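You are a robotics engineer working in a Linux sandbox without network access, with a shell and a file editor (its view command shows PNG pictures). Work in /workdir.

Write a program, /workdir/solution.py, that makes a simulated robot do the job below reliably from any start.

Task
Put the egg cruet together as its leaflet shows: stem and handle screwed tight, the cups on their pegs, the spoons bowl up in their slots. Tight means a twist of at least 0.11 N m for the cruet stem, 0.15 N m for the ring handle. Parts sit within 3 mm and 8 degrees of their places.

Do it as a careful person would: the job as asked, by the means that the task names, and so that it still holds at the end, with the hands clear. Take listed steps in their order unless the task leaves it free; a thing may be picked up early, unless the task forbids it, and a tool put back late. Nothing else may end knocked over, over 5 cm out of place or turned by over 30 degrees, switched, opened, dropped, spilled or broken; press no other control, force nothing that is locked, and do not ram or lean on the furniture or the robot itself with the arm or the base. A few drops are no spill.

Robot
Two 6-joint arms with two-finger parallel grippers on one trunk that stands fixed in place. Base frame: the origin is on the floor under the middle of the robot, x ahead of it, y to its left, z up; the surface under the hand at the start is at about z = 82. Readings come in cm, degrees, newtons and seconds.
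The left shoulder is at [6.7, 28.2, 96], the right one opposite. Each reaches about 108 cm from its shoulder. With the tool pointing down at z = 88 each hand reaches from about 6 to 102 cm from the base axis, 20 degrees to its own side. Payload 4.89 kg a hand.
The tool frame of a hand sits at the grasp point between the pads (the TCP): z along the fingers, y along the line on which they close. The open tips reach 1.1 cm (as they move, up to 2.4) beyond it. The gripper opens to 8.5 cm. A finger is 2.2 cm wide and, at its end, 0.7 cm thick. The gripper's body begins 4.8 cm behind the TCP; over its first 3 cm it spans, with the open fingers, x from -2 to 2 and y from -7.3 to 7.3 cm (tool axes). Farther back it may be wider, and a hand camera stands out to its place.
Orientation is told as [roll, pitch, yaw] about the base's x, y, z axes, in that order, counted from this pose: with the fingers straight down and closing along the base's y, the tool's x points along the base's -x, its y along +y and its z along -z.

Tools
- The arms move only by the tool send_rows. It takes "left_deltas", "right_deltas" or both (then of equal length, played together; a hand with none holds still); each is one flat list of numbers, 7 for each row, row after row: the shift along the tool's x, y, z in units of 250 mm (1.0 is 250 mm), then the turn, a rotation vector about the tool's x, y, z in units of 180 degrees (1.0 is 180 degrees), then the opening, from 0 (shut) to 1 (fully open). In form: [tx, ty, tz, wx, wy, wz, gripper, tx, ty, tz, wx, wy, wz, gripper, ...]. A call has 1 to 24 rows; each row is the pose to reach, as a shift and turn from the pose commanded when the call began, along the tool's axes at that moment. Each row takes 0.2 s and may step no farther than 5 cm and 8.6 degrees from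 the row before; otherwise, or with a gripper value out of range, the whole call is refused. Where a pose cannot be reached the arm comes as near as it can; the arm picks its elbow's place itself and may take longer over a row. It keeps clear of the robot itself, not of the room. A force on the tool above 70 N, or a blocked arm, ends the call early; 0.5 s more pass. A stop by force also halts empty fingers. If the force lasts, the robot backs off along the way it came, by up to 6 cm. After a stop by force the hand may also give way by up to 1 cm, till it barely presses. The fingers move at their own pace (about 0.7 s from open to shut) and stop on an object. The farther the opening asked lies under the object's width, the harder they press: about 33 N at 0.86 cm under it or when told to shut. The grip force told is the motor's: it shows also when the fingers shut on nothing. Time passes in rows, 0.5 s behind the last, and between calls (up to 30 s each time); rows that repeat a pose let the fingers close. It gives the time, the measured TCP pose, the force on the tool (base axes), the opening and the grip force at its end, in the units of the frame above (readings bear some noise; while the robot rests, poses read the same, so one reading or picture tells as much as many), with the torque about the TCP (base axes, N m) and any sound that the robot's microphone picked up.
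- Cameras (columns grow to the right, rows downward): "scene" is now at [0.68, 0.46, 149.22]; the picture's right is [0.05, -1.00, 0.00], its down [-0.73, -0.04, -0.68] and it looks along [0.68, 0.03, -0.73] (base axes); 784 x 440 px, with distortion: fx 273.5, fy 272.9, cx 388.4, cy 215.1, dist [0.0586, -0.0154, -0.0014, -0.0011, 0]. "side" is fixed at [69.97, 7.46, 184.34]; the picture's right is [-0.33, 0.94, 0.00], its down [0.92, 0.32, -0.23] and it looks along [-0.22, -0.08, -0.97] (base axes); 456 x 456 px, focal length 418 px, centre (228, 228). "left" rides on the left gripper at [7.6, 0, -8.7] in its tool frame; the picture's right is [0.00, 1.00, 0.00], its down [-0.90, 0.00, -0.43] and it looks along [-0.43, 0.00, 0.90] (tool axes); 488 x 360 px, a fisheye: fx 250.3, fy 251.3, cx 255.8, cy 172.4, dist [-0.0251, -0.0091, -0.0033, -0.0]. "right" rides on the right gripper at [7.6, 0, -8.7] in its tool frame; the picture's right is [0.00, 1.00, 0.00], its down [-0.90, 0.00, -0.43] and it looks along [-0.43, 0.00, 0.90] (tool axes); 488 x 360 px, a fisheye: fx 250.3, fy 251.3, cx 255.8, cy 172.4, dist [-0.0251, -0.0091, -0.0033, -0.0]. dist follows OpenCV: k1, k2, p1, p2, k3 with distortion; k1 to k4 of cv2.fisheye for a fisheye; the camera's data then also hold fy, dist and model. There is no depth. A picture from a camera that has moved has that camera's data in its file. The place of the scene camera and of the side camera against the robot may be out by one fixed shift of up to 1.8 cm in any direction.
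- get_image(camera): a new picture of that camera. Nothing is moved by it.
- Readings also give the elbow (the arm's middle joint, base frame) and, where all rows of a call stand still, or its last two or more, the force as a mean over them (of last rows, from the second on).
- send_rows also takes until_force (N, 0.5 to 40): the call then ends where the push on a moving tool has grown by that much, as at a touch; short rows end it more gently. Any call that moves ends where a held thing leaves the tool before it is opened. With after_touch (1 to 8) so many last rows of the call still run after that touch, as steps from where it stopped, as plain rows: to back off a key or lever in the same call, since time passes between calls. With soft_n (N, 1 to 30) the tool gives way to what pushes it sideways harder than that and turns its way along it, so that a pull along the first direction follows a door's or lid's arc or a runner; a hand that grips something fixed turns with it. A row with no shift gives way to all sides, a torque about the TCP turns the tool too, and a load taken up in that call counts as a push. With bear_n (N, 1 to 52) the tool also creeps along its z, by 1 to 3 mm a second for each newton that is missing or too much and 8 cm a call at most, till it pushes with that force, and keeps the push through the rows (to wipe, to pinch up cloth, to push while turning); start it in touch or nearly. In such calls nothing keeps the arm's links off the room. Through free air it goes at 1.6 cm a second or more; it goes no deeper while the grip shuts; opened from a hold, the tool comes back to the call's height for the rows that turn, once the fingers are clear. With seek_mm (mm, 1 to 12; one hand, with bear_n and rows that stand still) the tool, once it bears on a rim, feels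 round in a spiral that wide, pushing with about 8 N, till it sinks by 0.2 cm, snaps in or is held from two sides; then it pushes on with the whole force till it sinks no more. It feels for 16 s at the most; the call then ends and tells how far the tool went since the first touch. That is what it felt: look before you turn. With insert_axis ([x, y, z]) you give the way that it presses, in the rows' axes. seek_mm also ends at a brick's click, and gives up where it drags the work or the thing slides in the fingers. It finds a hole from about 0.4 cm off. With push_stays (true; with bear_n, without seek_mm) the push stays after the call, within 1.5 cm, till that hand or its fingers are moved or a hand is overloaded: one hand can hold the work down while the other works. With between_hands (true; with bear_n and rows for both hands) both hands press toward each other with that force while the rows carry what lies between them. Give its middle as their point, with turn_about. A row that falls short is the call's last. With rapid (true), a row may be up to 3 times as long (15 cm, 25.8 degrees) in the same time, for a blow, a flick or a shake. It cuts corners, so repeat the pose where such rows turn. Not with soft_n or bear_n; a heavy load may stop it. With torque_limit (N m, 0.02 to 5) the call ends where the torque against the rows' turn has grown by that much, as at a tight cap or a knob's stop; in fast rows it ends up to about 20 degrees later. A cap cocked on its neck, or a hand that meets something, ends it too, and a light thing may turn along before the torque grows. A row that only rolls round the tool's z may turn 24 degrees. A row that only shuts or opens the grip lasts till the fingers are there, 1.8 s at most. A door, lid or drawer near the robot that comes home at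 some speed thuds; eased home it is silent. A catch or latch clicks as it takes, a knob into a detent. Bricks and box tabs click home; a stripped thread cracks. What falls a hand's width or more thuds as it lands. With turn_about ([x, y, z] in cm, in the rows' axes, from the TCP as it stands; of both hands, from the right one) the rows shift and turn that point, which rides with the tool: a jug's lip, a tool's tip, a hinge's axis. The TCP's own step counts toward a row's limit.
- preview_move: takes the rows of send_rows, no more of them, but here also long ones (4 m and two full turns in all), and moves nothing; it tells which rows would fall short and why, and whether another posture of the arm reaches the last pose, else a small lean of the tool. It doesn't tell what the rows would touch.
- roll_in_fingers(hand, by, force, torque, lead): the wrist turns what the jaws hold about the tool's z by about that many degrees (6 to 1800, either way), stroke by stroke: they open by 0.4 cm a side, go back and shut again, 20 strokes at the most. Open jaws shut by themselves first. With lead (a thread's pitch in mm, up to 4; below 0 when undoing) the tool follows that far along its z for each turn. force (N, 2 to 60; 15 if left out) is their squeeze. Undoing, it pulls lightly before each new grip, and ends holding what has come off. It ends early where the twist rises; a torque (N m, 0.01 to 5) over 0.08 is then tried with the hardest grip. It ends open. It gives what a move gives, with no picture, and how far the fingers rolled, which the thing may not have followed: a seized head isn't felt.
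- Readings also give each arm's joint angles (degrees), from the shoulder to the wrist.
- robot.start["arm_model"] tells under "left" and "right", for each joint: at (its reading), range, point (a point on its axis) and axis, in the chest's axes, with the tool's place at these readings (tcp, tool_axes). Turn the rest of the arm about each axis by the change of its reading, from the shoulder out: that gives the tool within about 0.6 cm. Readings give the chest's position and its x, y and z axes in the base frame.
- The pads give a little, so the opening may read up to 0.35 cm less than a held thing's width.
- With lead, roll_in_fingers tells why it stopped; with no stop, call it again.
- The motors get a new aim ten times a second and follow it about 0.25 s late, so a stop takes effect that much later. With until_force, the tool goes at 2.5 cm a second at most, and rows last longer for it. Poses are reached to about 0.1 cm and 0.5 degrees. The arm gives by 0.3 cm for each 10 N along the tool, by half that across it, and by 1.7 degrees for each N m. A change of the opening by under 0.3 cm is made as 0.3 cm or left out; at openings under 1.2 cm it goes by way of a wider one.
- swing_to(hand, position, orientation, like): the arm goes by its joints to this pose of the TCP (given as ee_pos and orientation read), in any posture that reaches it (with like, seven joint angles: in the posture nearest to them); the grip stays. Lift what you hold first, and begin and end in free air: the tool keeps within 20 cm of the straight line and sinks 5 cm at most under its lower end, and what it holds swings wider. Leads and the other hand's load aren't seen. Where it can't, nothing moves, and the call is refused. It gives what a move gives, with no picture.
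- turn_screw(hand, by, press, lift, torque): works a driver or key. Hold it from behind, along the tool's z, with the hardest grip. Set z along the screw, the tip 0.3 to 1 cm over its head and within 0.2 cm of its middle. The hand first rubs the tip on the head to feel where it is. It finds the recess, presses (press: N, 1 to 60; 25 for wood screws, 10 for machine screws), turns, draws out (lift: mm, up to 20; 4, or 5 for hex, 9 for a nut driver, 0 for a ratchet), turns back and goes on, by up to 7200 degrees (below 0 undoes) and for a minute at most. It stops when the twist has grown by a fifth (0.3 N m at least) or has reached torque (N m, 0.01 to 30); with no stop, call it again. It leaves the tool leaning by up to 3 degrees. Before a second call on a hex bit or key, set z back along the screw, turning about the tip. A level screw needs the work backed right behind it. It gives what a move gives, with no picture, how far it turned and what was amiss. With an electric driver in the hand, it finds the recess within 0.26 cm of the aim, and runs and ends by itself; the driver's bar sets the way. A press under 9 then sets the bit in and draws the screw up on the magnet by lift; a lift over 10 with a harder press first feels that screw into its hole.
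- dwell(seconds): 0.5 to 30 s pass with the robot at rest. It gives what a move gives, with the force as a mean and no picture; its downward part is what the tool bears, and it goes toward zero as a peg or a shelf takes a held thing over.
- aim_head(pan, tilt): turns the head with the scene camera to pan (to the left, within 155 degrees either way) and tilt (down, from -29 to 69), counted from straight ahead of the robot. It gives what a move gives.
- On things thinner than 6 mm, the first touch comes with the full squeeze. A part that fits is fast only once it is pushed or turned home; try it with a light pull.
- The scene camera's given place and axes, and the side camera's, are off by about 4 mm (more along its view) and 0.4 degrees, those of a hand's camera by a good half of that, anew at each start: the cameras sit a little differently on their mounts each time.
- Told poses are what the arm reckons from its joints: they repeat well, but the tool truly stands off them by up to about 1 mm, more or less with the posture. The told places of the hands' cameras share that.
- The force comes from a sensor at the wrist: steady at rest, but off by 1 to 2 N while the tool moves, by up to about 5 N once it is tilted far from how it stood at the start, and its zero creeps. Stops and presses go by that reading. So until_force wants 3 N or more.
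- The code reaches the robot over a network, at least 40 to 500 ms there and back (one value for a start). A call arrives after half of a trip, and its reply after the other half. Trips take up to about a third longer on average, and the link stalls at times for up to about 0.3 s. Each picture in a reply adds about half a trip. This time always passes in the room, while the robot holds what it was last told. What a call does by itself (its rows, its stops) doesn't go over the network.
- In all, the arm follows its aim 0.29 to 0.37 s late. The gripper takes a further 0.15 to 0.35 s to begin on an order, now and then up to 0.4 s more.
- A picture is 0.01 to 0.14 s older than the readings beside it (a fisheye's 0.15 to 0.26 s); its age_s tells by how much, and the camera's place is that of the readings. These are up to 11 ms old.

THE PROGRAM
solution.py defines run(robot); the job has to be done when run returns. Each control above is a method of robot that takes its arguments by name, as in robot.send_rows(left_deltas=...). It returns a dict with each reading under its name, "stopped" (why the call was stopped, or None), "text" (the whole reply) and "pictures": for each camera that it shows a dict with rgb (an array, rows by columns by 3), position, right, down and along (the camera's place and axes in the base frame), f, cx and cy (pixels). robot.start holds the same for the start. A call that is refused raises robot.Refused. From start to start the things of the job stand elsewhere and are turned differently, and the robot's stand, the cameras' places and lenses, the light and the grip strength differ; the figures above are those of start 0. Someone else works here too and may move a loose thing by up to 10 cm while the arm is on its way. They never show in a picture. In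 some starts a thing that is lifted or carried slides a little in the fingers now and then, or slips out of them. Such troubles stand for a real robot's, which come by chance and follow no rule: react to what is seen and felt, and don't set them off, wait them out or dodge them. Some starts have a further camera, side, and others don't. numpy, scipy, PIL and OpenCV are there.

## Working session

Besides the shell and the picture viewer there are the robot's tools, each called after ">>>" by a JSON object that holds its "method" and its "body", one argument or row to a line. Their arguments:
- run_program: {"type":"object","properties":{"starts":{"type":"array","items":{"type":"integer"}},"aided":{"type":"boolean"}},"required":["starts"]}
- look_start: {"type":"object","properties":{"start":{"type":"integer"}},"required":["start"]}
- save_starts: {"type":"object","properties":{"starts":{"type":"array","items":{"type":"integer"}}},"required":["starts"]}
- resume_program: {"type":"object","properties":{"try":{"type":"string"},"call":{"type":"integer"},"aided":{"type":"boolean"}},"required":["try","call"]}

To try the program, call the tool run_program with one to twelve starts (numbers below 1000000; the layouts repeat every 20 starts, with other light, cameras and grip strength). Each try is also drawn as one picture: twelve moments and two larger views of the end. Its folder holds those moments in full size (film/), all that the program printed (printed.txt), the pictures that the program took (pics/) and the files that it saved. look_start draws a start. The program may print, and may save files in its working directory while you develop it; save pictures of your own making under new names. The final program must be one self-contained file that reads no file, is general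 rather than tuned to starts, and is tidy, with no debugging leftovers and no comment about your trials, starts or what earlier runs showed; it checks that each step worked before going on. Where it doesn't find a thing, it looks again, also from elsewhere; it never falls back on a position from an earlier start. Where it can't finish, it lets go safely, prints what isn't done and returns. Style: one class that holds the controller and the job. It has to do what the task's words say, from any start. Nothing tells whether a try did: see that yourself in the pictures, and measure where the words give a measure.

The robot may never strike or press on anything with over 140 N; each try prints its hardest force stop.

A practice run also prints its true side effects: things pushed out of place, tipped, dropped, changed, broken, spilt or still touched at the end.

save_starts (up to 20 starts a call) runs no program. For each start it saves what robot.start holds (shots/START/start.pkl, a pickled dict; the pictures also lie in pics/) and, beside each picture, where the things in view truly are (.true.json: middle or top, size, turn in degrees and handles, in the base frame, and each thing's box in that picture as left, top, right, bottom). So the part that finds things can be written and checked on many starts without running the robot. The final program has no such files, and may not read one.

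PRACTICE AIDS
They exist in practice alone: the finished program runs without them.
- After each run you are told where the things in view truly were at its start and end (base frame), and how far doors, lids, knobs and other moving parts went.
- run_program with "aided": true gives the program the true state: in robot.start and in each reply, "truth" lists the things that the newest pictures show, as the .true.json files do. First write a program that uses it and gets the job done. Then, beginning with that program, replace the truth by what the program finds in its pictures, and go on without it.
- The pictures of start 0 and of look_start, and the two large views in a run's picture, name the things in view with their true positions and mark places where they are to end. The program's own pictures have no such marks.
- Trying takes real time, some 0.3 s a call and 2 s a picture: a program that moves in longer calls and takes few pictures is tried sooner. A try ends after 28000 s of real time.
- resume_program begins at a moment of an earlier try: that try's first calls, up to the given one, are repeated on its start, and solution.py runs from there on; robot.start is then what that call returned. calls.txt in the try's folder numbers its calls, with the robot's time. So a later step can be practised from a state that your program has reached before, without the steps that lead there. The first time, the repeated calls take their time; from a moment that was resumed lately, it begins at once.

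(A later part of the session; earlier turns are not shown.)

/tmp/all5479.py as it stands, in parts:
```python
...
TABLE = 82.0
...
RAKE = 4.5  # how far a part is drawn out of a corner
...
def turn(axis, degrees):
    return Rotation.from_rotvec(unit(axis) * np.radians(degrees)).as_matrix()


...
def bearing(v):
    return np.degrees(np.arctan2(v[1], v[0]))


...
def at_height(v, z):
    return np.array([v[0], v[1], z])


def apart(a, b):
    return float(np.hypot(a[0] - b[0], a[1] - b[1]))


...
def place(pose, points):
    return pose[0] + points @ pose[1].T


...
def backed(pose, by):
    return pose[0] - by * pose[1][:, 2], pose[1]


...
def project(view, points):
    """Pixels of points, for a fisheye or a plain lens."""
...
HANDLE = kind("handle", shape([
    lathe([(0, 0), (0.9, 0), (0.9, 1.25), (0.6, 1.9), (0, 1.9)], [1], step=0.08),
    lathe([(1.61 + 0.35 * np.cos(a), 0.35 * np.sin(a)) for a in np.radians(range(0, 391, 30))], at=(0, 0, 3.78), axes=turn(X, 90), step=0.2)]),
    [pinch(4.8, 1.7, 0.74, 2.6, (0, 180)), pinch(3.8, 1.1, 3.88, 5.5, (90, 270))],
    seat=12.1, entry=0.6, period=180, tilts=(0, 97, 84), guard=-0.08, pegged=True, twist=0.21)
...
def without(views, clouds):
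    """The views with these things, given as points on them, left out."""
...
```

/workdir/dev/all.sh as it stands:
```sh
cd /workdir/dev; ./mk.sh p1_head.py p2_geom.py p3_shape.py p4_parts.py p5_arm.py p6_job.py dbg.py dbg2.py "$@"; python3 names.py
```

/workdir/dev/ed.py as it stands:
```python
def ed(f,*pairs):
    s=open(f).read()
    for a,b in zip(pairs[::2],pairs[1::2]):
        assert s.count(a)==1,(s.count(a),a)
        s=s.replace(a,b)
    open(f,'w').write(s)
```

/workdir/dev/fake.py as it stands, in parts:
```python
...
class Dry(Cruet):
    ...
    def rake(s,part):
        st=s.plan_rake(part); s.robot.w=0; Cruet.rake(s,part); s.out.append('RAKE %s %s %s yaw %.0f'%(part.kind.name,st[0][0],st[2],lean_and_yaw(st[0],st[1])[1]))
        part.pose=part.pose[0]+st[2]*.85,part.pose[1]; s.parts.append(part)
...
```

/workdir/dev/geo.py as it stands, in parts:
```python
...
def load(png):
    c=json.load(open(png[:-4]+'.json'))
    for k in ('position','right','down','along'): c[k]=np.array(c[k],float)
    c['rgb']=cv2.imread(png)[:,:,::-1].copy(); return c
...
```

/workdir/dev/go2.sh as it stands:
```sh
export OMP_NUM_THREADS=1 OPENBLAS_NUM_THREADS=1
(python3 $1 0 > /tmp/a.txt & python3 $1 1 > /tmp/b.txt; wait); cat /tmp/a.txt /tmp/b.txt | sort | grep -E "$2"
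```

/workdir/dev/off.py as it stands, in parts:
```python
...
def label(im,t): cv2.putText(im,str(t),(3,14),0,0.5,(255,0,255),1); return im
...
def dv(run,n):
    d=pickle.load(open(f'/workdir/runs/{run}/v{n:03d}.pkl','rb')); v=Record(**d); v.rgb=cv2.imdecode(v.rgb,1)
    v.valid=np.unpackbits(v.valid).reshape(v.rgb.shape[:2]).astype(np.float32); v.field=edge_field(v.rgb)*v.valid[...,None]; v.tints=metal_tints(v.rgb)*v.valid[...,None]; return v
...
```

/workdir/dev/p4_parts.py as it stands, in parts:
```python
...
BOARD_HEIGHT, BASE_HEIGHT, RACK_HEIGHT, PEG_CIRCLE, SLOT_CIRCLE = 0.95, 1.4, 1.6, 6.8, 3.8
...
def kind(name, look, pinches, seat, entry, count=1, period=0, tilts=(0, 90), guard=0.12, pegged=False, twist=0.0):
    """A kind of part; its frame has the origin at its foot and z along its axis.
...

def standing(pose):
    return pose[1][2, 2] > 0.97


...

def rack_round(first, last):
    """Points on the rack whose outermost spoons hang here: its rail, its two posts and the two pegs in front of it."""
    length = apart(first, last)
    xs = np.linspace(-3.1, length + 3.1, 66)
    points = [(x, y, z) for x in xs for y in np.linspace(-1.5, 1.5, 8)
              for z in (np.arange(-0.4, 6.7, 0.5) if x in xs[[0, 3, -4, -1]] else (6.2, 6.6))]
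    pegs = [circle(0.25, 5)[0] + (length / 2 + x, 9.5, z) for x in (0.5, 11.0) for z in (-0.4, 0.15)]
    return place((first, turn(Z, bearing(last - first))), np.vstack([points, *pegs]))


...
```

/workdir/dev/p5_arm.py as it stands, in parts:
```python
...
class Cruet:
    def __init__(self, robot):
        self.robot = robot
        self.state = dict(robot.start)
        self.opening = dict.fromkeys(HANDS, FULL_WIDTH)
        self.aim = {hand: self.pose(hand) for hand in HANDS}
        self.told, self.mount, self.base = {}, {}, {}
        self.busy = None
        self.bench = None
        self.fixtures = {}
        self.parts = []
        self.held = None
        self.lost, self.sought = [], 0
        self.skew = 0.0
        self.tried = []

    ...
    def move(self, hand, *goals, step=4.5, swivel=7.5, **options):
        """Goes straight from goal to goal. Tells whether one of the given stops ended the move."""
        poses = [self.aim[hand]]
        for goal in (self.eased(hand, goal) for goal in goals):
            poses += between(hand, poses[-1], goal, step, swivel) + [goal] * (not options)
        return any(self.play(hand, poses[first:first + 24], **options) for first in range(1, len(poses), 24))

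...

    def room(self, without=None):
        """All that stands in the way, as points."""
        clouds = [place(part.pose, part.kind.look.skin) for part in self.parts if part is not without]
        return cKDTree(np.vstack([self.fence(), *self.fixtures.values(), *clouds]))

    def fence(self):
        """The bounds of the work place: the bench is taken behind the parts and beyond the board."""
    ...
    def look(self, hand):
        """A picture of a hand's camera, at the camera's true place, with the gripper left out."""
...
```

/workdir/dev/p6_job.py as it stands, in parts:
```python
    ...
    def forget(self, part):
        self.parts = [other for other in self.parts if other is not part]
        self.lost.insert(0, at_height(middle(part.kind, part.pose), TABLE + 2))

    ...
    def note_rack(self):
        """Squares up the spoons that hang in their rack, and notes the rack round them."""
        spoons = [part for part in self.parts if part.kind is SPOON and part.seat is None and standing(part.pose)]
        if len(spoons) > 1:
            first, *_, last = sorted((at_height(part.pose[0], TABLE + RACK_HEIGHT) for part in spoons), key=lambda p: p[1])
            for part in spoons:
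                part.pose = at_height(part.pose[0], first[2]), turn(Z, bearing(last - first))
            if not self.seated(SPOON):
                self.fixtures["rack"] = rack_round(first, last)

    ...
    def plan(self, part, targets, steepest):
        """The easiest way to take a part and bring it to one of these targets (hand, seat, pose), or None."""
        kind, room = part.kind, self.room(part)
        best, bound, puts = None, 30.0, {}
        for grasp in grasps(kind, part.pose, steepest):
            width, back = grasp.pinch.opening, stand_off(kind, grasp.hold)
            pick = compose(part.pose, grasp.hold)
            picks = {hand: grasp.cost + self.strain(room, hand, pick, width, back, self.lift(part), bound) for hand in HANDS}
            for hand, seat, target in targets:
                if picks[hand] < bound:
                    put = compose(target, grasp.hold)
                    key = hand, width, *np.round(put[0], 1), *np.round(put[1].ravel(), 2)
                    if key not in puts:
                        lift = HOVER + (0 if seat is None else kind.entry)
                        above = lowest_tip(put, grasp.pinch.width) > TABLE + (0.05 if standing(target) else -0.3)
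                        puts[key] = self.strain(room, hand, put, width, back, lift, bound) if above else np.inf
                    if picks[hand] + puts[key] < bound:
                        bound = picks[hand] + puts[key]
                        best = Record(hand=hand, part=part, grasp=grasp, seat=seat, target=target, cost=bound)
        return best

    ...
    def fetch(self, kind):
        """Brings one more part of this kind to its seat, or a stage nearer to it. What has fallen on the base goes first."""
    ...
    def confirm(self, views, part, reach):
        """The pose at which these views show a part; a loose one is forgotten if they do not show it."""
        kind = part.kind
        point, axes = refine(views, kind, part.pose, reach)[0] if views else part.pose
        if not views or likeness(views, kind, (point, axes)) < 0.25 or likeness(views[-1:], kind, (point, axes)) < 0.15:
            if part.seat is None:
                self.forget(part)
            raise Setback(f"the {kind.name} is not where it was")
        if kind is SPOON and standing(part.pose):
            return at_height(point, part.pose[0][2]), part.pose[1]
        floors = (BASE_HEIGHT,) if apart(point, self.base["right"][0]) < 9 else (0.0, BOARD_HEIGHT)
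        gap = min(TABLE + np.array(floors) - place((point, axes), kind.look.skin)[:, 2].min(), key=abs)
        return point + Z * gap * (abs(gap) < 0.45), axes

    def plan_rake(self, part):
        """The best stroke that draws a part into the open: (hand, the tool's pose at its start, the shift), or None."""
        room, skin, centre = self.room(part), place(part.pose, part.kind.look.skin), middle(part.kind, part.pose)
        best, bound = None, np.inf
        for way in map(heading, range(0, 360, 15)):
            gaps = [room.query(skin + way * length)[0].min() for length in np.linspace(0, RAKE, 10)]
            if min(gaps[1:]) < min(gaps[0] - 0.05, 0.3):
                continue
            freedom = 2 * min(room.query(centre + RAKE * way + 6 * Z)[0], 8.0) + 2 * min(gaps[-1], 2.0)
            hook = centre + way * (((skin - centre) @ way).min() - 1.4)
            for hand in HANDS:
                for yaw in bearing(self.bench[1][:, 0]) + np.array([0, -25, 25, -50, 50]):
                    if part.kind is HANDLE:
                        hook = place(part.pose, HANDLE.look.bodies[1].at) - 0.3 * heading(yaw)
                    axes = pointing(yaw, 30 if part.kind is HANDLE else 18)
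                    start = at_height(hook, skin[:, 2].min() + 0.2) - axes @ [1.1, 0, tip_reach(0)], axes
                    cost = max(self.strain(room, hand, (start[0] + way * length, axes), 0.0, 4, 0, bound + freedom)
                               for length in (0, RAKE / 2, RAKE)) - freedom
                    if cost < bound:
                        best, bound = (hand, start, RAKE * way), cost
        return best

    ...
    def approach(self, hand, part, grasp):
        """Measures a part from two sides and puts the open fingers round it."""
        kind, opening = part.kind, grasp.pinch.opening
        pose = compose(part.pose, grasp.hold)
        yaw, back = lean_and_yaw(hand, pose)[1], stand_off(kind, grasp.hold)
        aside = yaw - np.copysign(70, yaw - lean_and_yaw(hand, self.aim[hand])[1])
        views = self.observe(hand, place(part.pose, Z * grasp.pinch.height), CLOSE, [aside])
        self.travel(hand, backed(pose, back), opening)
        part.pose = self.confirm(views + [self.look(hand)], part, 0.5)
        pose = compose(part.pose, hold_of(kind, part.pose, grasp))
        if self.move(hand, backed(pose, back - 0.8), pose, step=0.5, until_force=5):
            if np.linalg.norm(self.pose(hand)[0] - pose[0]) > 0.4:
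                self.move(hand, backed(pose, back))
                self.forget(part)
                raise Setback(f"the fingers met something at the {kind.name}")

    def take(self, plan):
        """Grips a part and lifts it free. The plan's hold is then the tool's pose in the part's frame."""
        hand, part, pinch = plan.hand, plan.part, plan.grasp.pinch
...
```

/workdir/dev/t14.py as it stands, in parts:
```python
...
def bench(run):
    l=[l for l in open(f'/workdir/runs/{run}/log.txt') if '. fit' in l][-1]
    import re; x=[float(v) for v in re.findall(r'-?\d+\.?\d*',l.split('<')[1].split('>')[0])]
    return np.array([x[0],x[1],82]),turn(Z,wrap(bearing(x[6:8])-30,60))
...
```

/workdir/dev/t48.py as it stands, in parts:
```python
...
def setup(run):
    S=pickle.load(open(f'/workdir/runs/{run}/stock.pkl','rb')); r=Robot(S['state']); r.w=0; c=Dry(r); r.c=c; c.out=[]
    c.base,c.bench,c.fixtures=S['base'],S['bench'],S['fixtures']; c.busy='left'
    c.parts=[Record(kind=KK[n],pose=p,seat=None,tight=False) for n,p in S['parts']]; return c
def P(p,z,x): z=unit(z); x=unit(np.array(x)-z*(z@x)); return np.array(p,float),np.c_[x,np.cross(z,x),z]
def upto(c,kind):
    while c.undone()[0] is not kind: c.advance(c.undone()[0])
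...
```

View /workdir/v/a.png

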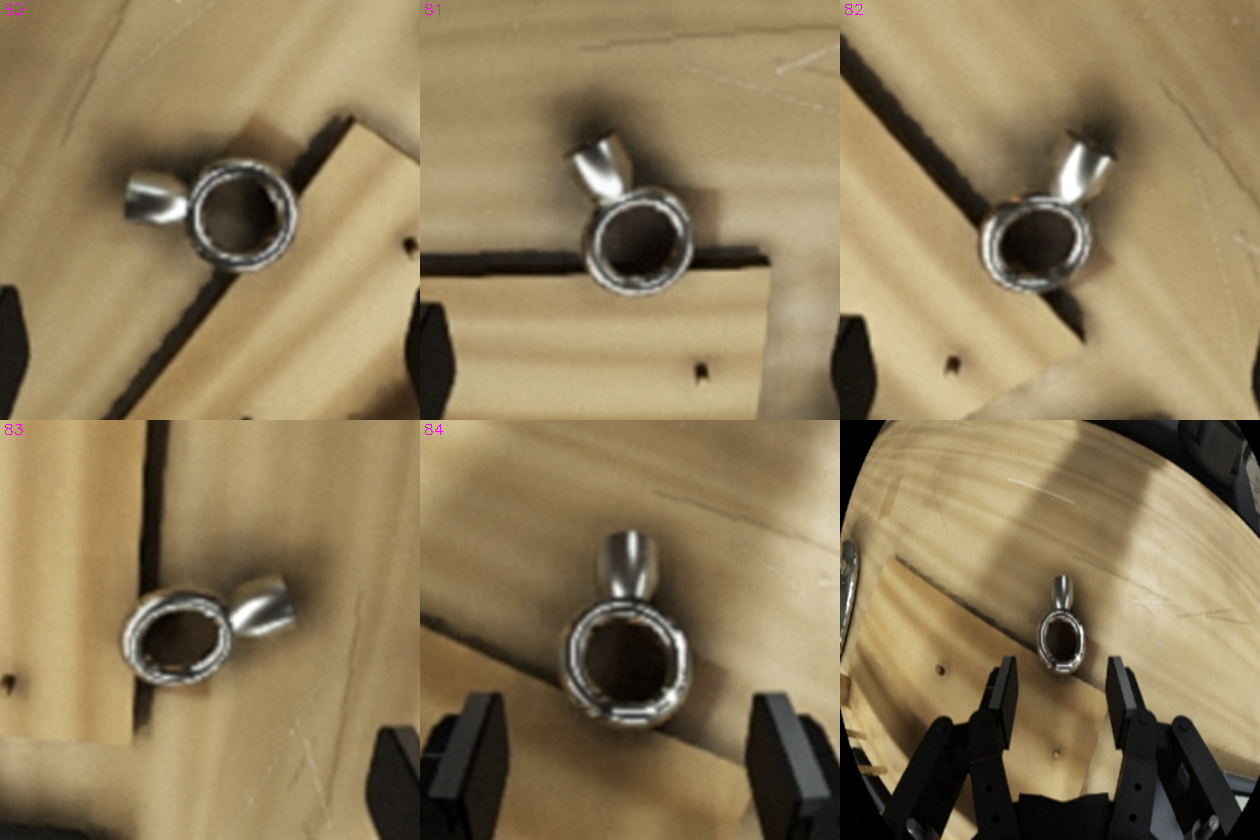

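```bash
cd /workdir/dev; cat > t58.py <<'E'
from off import *
ims=[]
for run in ('022_start125','022_start114','022_start122','022_start128','022_start131','022_start136'):
    s=pickle.load(open(f'/workdir/runs/{run}/stock.pkl','rb'))
    sp=sorted([p[0] for k,p in s['parts'] if k=='spoon'],key=lambda p:p[1]); first,last=sp[0],sp[-1]
    F=(at_height((first+last)/2,82.95),turn(Z,bearing(last-first)))
    xs=np.arange(-18,18,0.06); ys=np.arange(-7,17,0.06)
    G=place(F,np.dstack(np.broadcast_arrays(xs[None],ys[:,None],0.0)))
    acc=[]
    for n in range(9,15):
        v=dv(run,n); u=project(v,G).astype(np.float32)
        im=cv2.remap(v.rgb,u[...,0],u[...,1],1).astype(float); ok=cv2.remap(v.valid,u[...,0],u[...,1],1)>0.9
        im[~ok]=np.nan; acc.append(im)
    im=np.nan_to_num(np.nanmedian(acc,0)).astype(np.uint8).copy()
    for x in range(-15,16,5):
        for y in range(-5,16,5): cv2.drawMarker(im,(int((x+18)/.06),int((y+7)/.06)),(0,0,255),0,6)
    ims.append(label(im,run+' %d %.1f'%(len(sp),apart(first,last))))
cv2.imwrite('/workdir/v/a.png',np.vstack([np.hstack(ims[i:i+2]) for i in (0,2,4)])[...,::-1])
E
python3 t58.py 2>&1 | grep -v -i warn | head
```

```text
(no output)
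```

View /workdir/v/a.png

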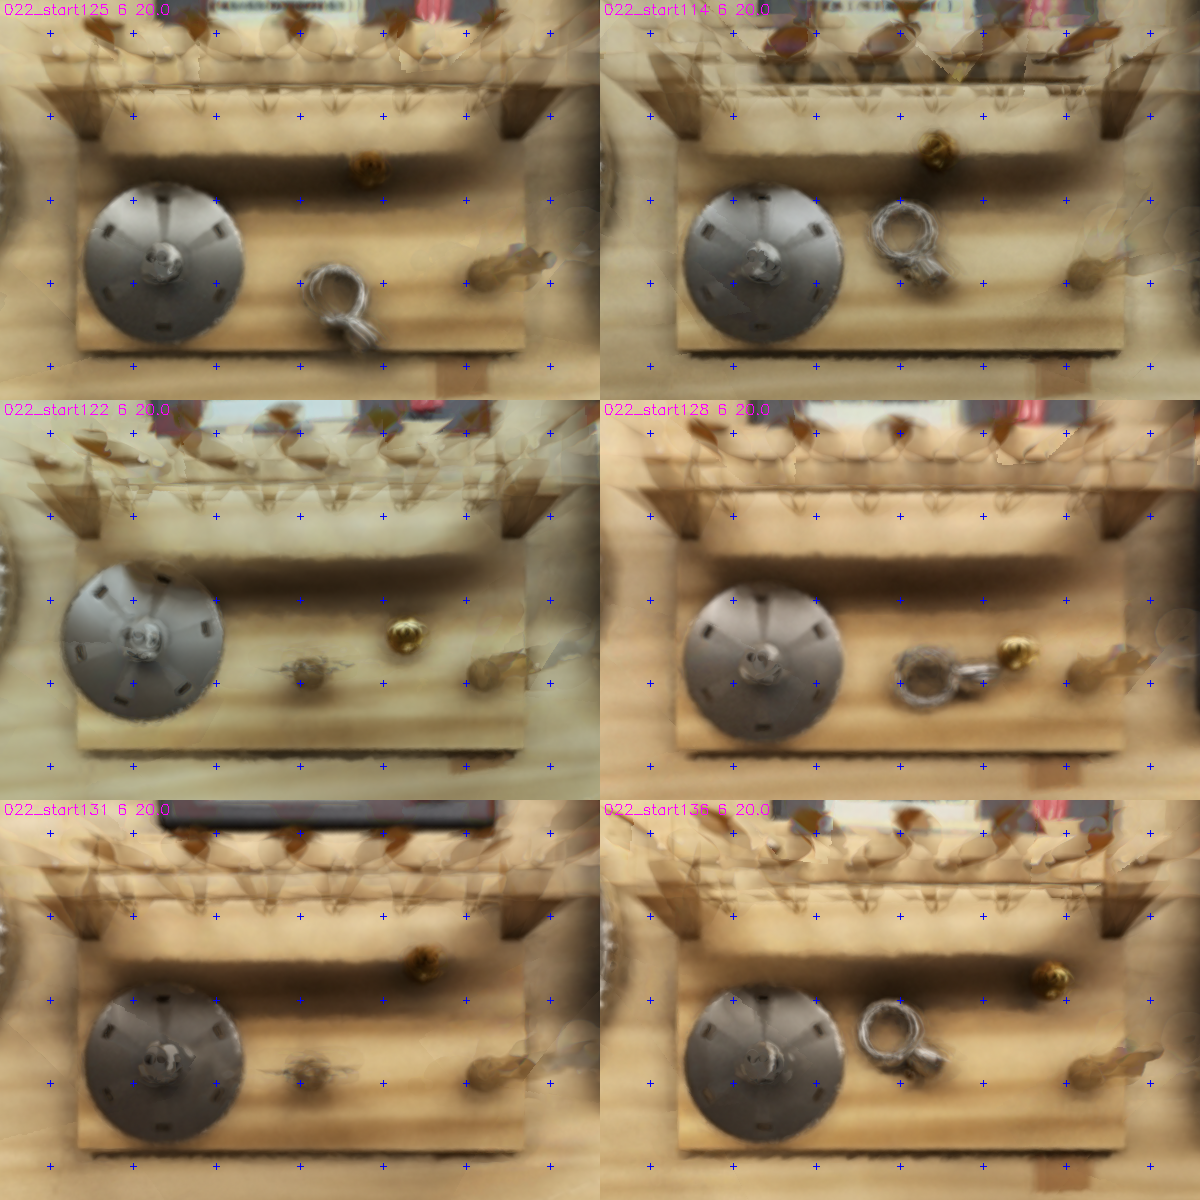

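```bash
cd /workdir/dev; for s in 114 115 120 122 123 124 126 128 129 131 136; do echo "== $s $(tr '\n' ';' < ../runs/022_start$s/printed.txt)"; ./L 022_$s 0 3000 'TRUE lost' 120; ./L 022_$s 0 3000 '> screw|twist' 40 | tr '\n' ' ' | sed 's/\. twist//g; s/@<[^ ]* [^ ]* [^ ]*//g'; echo; done; python3 t51.py 022 | tail -15
```

```text
== 114 Setback: the cup is not where it was;The cruet is put together.;t=1170;
. TRUE lost cup true-model [6.11 6.28 -0.14] tilt 0/0 yaw -93.0/0
> screw t=153 stem x  0.020  0.263  0.423 > screw t=713 handle  0.020  0.113  0.143  0.187  0.187  0.247 
== 115 The cruet is put together.;t=1024;
> screw t=134 stem x  0.020  0.377 > screw t=568 handle  -0.005  0.137  0.153  0.163  0.180  0.230 
== 120 The cruet is put together.;t=992;
> screw t=153 stem x  0.007  0.207  0.237  0.377 > screw t=631 handle  0.025  0.120  0.143  0.170  0.190  0.230 
== 122 Setback: the cup is not where it was;The cruet is put together.;t=911;
. TRUE lost cup true-model [2.27 -2.04 0.2] tilt 0/0 yaw -86.0/0
> screw t=138 stem   0.018  0.257  0.353 > screw t=585 handle  0.003  0.133  0.150  0.183  0.223 
== 123 Setback: the cup is not where it was;Setback: the cup is not where it was;The cruet is put together.;t=1103;
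. TRUE lost cup true-model [-5.29 2.6 -0.07] tilt 0/0 yaw 158.0/0
. TRUE lost cup true-model [-3.45 3.16 -0.01] tilt 83/83 yaw -113.0/60
> screw t=200 stem   0.015  0.207  0.313 > screw t=793 handle  0.003  0.110  0.147  0.170  0.213 
== 124 The cruet is put together.;t=1096;
> screw t=152 stem   0.003  0.410 > screw t=679 handle  0.000  0.140  0.130  0.167  0.187  0.213 
== 126 Setback: the cup is not where it was;The cruet is put together.;t=957;
. TRUE lost cup true-model [6.46 5.3 0.04] tilt 0/0 yaw -180.0/0
> screw t=158 stem x[  0.000  0.237  0.203  0.213  0.247  0.217  0.177  0.210  0.333 > screw t=618 handle  0.028  0.160  0.180  0.207  0.253 
== 128 The cruet is put together.;t=972;
> screw t=176 stem x[  0.005  0.293 > screw t=601 handle  0.013  0.127  0.147  0.180  0.220 
== 129 The cruet is put together.;t=886;
> screw t=141 stem x  0.040  0.287  0.437 > screw t=548 handle  0.030  0.147  0.173  0.200  0.250 
== 131 Setback: stopped in row 3 (left hand): the held thing left the tool; the commanded pose is now the measured one;The cruet is put together.;t=968;
> screw t=157 stem x  -0.005  0.240  0.343 > screw t=648 handle  0.020  0.140  0.193  0.220 
== 136 Setback: stopped in row 5 (right hand): the held thing left the tool; the commanded pose is now the measured one;Setback: stopped in row 3 (right hand): the held thing left the tool; the commanded pose is now the measured one;Setback: stopped in row 11 (right hand): the held thing left the tool; the commanded pose is now the measured one;The cruet is put together.;t=1217;
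> screw t=167 stem   0.018  0.247  0.347 > screw t=827 handle  0.003  0.110  0.140  0.173  0.183  0.213 
114  |l0/+24: +5* |l0/+24: +3* |l5/+25: -2 +10* |l6/+25: +3* |l13/+15: +1* |r0/-21: -2* |l0/+24: +4 +8 -11*
115  |l0/+25: +3* |l5/+28: +2* |l21/+37: -1* |l17/+14: -4* |r5/+27: +3* |l5/+27: +2 +6* |r5/-23: -3* |l0/+25: +2*
120  |l0/+23: +2* |l0/+24: -4* |l0/+23: +3* |l0/+23: +5* |l0/+23: -4* |l0/+23: -1 +4*
122  |r0/+24: -2* |r0/+24: -3* |r5/+27: +3* |r0/+24: +4* |l5/+27: -1* |l5/+21: +4*
123  |r0/+24: -1* |r0/+24: -1* |r5/+27: +4* |r0/+24: +1* |r0/+24: -3* |r0/-21: +3*
124  |r0/+24: -1* |r0/+24: -1* |l0/+24: +4 +8 -9 -5 +15 -15 +5 -10* |l0/+23: -4* |l0/+24: +4* |l0/+23: +1*
125 
126  |r0/+25: -3* |r0/+25: +2* |l0/+24: -1* |l0/+24: -2* |l0/+24: -0* |l0/+23: -3*
128  |r0/+24: +1* |r0/+24: -3 +7* |l0/+25: +1* |l1/+24: -1 +8 -9* |r0/+25: -2* |l0/+24: +2*
129  |r0/+25: +2* |r0/+24: -4* |l1/+24: +0* |l0/+24: -3* |l0/+23: -5 +8* |l0/+24: +5*
131  |r0/+24: +4* |r0/+24: +0* |l0/+25: +0,+10* |l5/+28: +0* |r5/+28: -4* |l0/+25: -4*
136  |r0/+24: +2* |r0/+24: +0* |r5/+27: -4* |r0/+24: -1* |l5/+26: +1* |r0/-21: +2*
```

```bash
cd /workdir/dev; cat ed.py; cat > /tmp/e.py <<'E'
import sys; sys.path.insert(0,'/workdir/dev')
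from ed import ed
ed('p4_parts.py','''def rack_round(first, last):
    """Points on the rack whose outermost spoons hang here: its rail, its two posts and the two pegs in front of it."""
''','''def rack_round(first, last):
    """Points on the rack whose outermost spoons hang here (rail, two posts, two pegs in front) and on the board under it."""
''','''    return place((first, turn(Z, bearing(last - first))), np.vstack([points, *pegs]))
''','''    board = [(x, y, BOARD_HEIGHT - RACK_HEIGHT) for x in np.linspace(-3.5, length + 3.5, 80) for y in np.linspace(-2, 14, 48)]
    pose = first, turn(Z, bearing(last - first))
    return place(pose, np.vstack([points, *pegs])), place(pose, np.array(board))
''','''def standing(pose):''','''def bottom(kind, pose):
    return place(pose, kind.look.skin)[:, 2].min()


def standing(pose):''')
ed('p5_arm.py','''        self.fixtures = {}
''','''        self.fixtures, self.board = {}, np.zeros((0, 3))
''','''    def room(self, without=None):
        """All that stands in the way, as points."""
''','''    def room(self, without=None, board=False):
        """All that stands in the way, as points. The board matters only to fingers that go down beside it."""
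''','''*self.fixtures.values(), *clouds]))''','''*self.fixtures.values(), *clouds] + [self.board] * board))''')
ed('p6_job.py','''self.fixtures["rack"] = rack_round''','''self.fixtures["rack"], self.board = rack_round''',
'''        kind, room = part.kind, self.room(part)
        best, bound, puts''','''        kind = part.kind
        room = self.room(part, board=bool(bottom(kind, part.pose) < TABLE + BOARD_HEIGHT / 2))
        best, bound, puts''',
'''place((point, axes), kind.look.skin)[:, 2].min(), key=abs)''','''bottom(kind, (point, axes)), key=abs)''',
'''                self.move(hand, backed(pose, back))
                self.forget(part)
''','''                self.move(hand, backed(pose, back))
                if standing(part.pose) or len(self.tried) % 2:
                    self.forget(part)
                else:
                    self.rake(part)
''',
'''+ 2 * min(gaps[-1], 2.0)
''','''+ 2 * min(gaps[-1], 2.0)
            freedom -= 2 * way @ self.bench[1][:, 0]
''')
E
python3 /tmp/e.py; cat t48.py; cat fake.py | head -120
```

```text
def ed(f,*pairs):
    s=open(f).read()
    for a,b in zip(pairs[::2],pairs[1::2]):
        assert s.count(a)==1,(s.count(a),a)
        s=s.replace(a,b)
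    open(f,'w').write(s)
from fake import *
np.set_printoptions(precision=2)
def setup(run):
    S=pickle.load(open(f'/workdir/runs/{run}/stock.pkl','rb')); r=Robot(S['state']); r.w=0; c=Dry(r); r.c=c; c.out=[]
    c.base,c.bench,c.fixtures=S['base'],S['bench'],S['fixtures']; c.busy='left'
    c.parts=[Record(kind=KK[n],pose=p,seat=None,tight=False) for n,p in S['parts']]; return c
def P(p,z,x): z=unit(z); x=unit(np.array(x)-z*(z@x)); return np.array(p,float),np.c_[x,np.cross(z,x),z]
def upto(c,kind):
    while c.undone()[0] is not kind: c.advance(c.undone()[0])
if __name__=='__main__':
  c=setup('021_start116'); upto(c,HANDLE); h=next(p for p in c.parts if p.kind is HANDLE)
  print(c.fixtures['rack'][-20::10], c.bench[0])
  for pose in (P([54.29,6.33,83.95],[.46,-.88,-.14],[.88,.47,0]),P([53.69,7.32,83.9],[.99,0,-.13],[0,1,-.06]),P([50.18,10.09,83.9],[.98,-.18,-.11],[.18,.98,0])):
    h.pose=pose; room=c.room(h); print()
    for g in grasps(HANDLE,pose,50):
        pick=compose(pose,g.hold)
        near=room.data[room.query_ball_point(backed(pick,8)[0],14)]; gaps=[gripper_gap(place(inverse(pick),q[None]),g.pinch.opening) for q in near]
        print(g.pinch.width,g.spin,g.lean,'slant %.0f'%g.slant,[round(c.strain(room,hand,pick,g.pinch.opening,stand_off(HANDLE,g.hold),2.2),1) for hand in HANDS],'gap %.2f'%min(gaps),near[np.argmin(gaps)],'roll %.0f'%posture('left',pick).roll)
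    b=c.beds(h,c.stands(h)); print([round(bearing(x[2][1][:,2])) for x in b[::2]]); pl=c.plan(h,b,50); print(pl and pl.cost)
"""kinematic dry run of the planner on stored stocks"""
import sys, pickle, time, glob, os
open('/tmp/all%s.py'%os.getpid(),'w').write(''.join(open(f).read() for f in sorted(glob.glob("/workdir/dev/p[1-6]_*.py")))); exec(compile(open('/tmp/all%s.py'%os.getpid()).read(),'/tmp/all%s.py'%os.getpid(),'exec'))
np.set_printoptions(suppress=True,precision=1,linewidth=200)
KK={k.name:k for k in STEPS}
class Robot:
    Refused=ValueError
    def __init__(s,state): s.start=state; s.s=dict(state); s.s['t']=0; s.s['stopped']=None
    def send_rows(s,**a):
        h='left' if 'left_deltas' in a else 'right'; R=np.reshape(a[h+'_deltas'],(-1,7)); assert len(R)<=24,len(R)
        p=np.array(s.s[h+'_ee_pos']); A=Rotation.from_euler('xyz',s.s[h+'_orientation'],degrees=True).as_matrix()@DOWN
        last=np.zeros(3),Rotation.identity()
        for r in R:
            q=r[:3]*25,Rotation.from_rotvec(r[3:6]*np.pi); w=(last[1].inv()*q[1]).as_rotvec(degrees=True)
            assert np.linalg.norm(q[0]-last[0])<=5 and np.linalg.norm(w)<=(24 if np.hypot(*w[:2])<.5 else 8.6),(w,q[0]-last[0]); last=q
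        s.s[h+'_ee_pos']=p+A@last[0]; s.s[h+'_orientation']=Rotation.from_matrix(A@last[1].as_matrix()@DOWN).as_euler('xyz',degrees=True)
        s.s[h+'_gripper_width']=max(R[-1,6]*8.5,s.w); s.s['t']+=.2*len(R)+.7; s.s['stopped']='torque' if 'torque_limit' in a else None; s.s[h+'_ft_torque']=[0,0,.4 if R[-1,6]==0 else 0]
        return dict(s.s)
    def dwell(s,seconds):
        for h in HANDS: s.s[h+'_ft_torque']=[0,0,.4 if s.c.opening[h]==0 else 0]
        return dict(s.s)
shown=lambda v,p:True
class Dry(Cruet):
    def look(s,h): return None
    def confirm(s,v,part,reach): return part.pose
    def check_hold(s,v,plan): pass
    def inspect(s): pass
    def slot_seen(s,v,t,a): return t
    def examine(s,kind,d,e): pass
    def rake(s,part):
        st=s.plan_rake(part); s.robot.w=0; Cruet.rake(s,part); s.out.append('RAKE %s %s %s yaw %.0f'%(part.kind.name,st[0][0],st[2],lean_and_yaw(st[0],st[1])[1]))
        part.pose=part.pose[0]+st[2]*.85,part.pose[1]; s.parts.append(part)
    def screw(s,part): s.robot.w=part.kind.pinches[0].width; Cruet.screw(s,part); s.out.append('screw '+s.busy[0]); part.pose=part.pose[0],turn(Z,s.hy)
    def carry(s,plan):
        part=plan.part; s.robot.w=plan.grasp.pinch.width; put=compose(plan.target,plan.grasp.hold)
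        if part.kind is SPOON: s.out.append('%s%s%.0f'%('>'*(part.seat is not None),plan.hand[0],plan.grasp.slant))
        elif plan.cost>8 or plan.seat is None: s.out.append('%s%s%s c%.0f'%(part.kind.name[:2],' ' if plan.seat is not None else '*' if standing(plan.target) else '_',plan.hand[0],plan.cost))
        Cruet.carry(s,plan)
    def hunt(s,kind): raise RuntimeError('hunt '+kind.name)
def dry(run,to=None,spin=0,hy=None):
    S=pickle.load(open(f'/workdir/runs/{run}/stock.pkl','rb')); r=Robot(S['state']); r.w=0; c=Dry(r); r.c=c; c.out=[]
    c.base,c.bench,c.fixtures=S['base'],S['bench'],S['fixtures']; c.busy='right'; parts=[(n,p) for n,p in S['parts'] if p[1][2,2]>.99 or not os.path.exists(f'/workdir/runs/{run}/close.pkl')]
    parts+=[(d[1],d[4]) for d in pickle.load(open('/workdir/dev/close_true.pkl','rb')) if d[0]==run]
    for t in pickle.load(open(f'/workdir/runs/{run}/truth.pkl','rb')) or []:
        if t['name']=='ring handle' and t['tilt']<5: parts=[x for x in parts if x[0]!='handle']+[('handle',(np.array(t['centre'])-2.9*Z,turn(Z,t['yaw'])))]
    parts+=[('cup',(c.spot(-14,-40,0),np.eye(3)))]*(6-sum(n=='cup' for n,p in parts))
    c.parts=[Record(kind=KK[n],pose=p,seat=None,tight=False) for n,p in parts]; c.hy=np.random.uniform(0,180) if hy is None else hy
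    if to is not None:
        ch=compose((at_height(to,TABLE),turn(Z,spin)),inverse((c.bench[0],np.eye(3)))); c.bench=compose(ch,c.bench); c.base={h:compose(ch,b) for h,b in c.base.items()}; c.fixtures={k:place(ch,f) for k,f in c.fixtures.items()}
        for p in c.parts: p.pose=compose(ch,p.pose)
    c.out.append('(%.0f,%.0f)y%.0f h%.0f'%(*c.bench[0][:2],bearing(c.bench[1][:,0]),c.hy)); c.note_rack(); t=time.time()
    try:
        for i in range(40):
            if c.undone(): c.advance(c.undone()[0])
    except (Setback,RuntimeError) as e: c.out.append('!!'+str(e))
    print(run[9:],'%.0fs cpu %.0f'%(c.state['t'],time.time()-t),'|'.join(c.out).replace('sp r 10/10','R').replace('sp l 10/10','L').replace('screw ','S'),flush=True); return c
if __name__=='__main__':
    R=[os.path.basename(r) for r in sorted(glob.glob('/workdir/runs/01[69]_*')+glob.glob('/workdir/runs/021_*')) if '019_start103' not in r]
    for run in (R[int(sys.argv[1])::2] if len(sys.argv[1])==1 else sys.argv[1:]): dry(run)
```

```bash
cd /workdir/dev; cat > /tmp/e.py <<'E'
import sys; sys.path.insert(0,'/workdir/dev')
from ed import ed
ed('p5_arm.py','''        """All that stands in the way, as points. The board matters only to fingers that go down beside it."""
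''','''        """All that stands in the way, as points; on request also the board, if the part left out rests below its top."""
''','''        return cKDTree(np.vstack([self.fence(), *self.fixtures.values(), *clouds] + [self.board] * board))''',
'''        if board and bottom(without.kind, without.pose) < TABLE + BOARD_HEIGHT / 2:
            clouds.append(self.board)
        return cKDTree(np.vstack([self.fence(), *self.fixtures.values(), *clouds]))''')
ed('p6_job.py','''        kind = part.kind
        room = self.room(part, board=bool(bottom(kind, part.pose) < TABLE + BOARD_HEIGHT / 2))
''','''        kind, room = part.kind, self.room(part, board=True)
''','''        best, bound = None, np.inf
        for way in map''','''        best, bound, hedge = None, np.inf, self.room(part, board=True)
        for way in map''',
'''            freedom = 2 * min(room.query(centre + RAKE * way + 6 * Z)[0], 8.0) + 2 * min(gaps[-1], 2.0)
            freedom -= 2 * way @ self.bench[1][:, 0]
''','''            freedom = (2 * min(room.query(centre + RAKE * way + 6 * Z)[0], 8.0)
                       + 2 * min(hedge.query(skin + RAKE * way)[0].min(), 2.0) - 0.5 * way @ self.bench[1][:, 0])
''')
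E
python3 /tmp/e.py; cat > t59.py <<'E'
from t48 import *
c=setup('022_start125'); c.hy=30; c.note_rack(); upto(c,HANDLE); h=next(p for p in c.parts if p.kind is HANDLE); c.out=[]
for pose in (P([48.39,23.44,83.85],[.86,-.51,.05],[.49,.79,-.38]),P([45.94,24.77,82.9],[1,.08,.05],[-.08,.99,.08]),P([43.19,26.41,82.9],[.87,.48,.05],[-.45,.85,-.27])):
    h=next(p for p in c.parts if p.kind is HANDLE); h.pose=pose; h.seat=None; c.out=[]
    for i in range(6):
        if h.seat is None: c.fetch(HANDLE); c.out.append(str(h.pose[0]))
    print(c.out)
E
python3 t59.py
```

```text
['RAKE handle l [-4.5  0.   0. ] yaw 28', '[44.56 23.44 83.85]', 'ha*l c12', '[40.41 -0.03 82.  ]', '[60.78 -7.04 95.5 ]']
['RAKE handle l [-4.5  0.   0. ] yaw -22', '[42.11 24.77 82.9 ]', 'ha*r c17', '[40.41 -0.03 82.  ]', '[60.81 -7.01 95.5 ]']
['RAKE handle l [-4.5  0.   0. ] yaw 28', '[39.36 26.41 82.9 ]', 'ha*l c14', '[40.41 -0.03 82.  ]', '[60.78 -7.04 95.5 ]']
```

```bash
cd /workdir/dev; bash go2.sh fake.py . | cut -c1-170 | grep -c '!!'; cat /tmp/a.txt /tmp/b.txt | wc -l; grep -h RAKE /tmp/a.txt /tmp/b.txt | cut -c1-200; bash all.sh
```

```text
0
31
73 471s cpu 34 (68,-9)y-1 h108|Sl|cu*r c11|RAKE handle l [-3.9 -2.3  0. ] yaw -1|ha*l c14|Sl|l0|l0|l0|l0|l0|l0
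78 469s cpu 30 (58,-17)y-2 h50|Sr|cu*r c10|RAKE handle l [-3.2 -3.2  0. ] yaw -2|ha*l c16|Sr|r0|r0|r0|r0|l5|l0
105 451s cpu 32 (61,-7)y3 h103|Sl|RAKE handle l [-4.5  0.   0. ] yaw 28|ha*l c13|Sl|l0|l0|l0|l0|r5|l0
113 473s cpu 34 (68,-9)y-1 h121|Sl|cu*r c11|RAKE handle l [-3.9 -2.3  0. ] yaw -1|ha*l c15|Sl|l0|l0|l0|l0|l0|l0
119 463s cpu 39 (67,-1)y6 h33|Sl|RAKE handle l [-4.5  0.   0. ] yaw 6|ha_l c3|ha*l c14|Sl|l0|l0|l0|l0|l0|l0
65 452s cpu 31 (61,-7)y3 h6|Sl|co r c8|RAKE handle l [-4.5  0.   0. ] yaw 28|ha*l c14|Sl|l0|l0|l0|l5|r5|l0
67 524s cpu 38 (77,-8)y1 h6|Sr|cu*r c11|RAKE collar l [-4.5  0.   0. ] yaw 1|RAKE handle l [-4.3 -1.2  0. ] yaw 1|ha*l c15|Sr|r5|l0|l5|l0|l10|>r0|l0
83 513s cpu 40 (63,-27)y-6 h153|Sr|cu*r c10|cu_r c4|cu*r c10|RAKE handle r [-4.3  1.2  0. ] yaw 44|ha*l c14|Sr|r0|r0|r5|r0|r0|r0
104 486s cpu 47 (65,-11)y-7 h27|Sl|co r c11|RAKE handle l [-3.2 -3.2  0. ] yaw -7|RAKE handle l [-4.3 -1.2  0. ] yaw -7|ha_l c2|ha*l c14|Sl|l0|l0|l0|l0|l0|l0
107 544s cpu 36 (77,-8)y1 h148|Sr|cu*r c11|co l c12|RAKE handle l [-4.3 -1.2  0. ] yaw 1|ha*l c15|Sr|r5|l0|l5|l0|>r0|l0|>r0|l0
118 469s cpu 30 (58,-17)y-2 h82|Sr|cu*r c10|RAKE handle l [-3.2 -3.2  0. ] yaw -2|ha*l c16|Sr|r0|r0|r5|r0|l5|l0
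```

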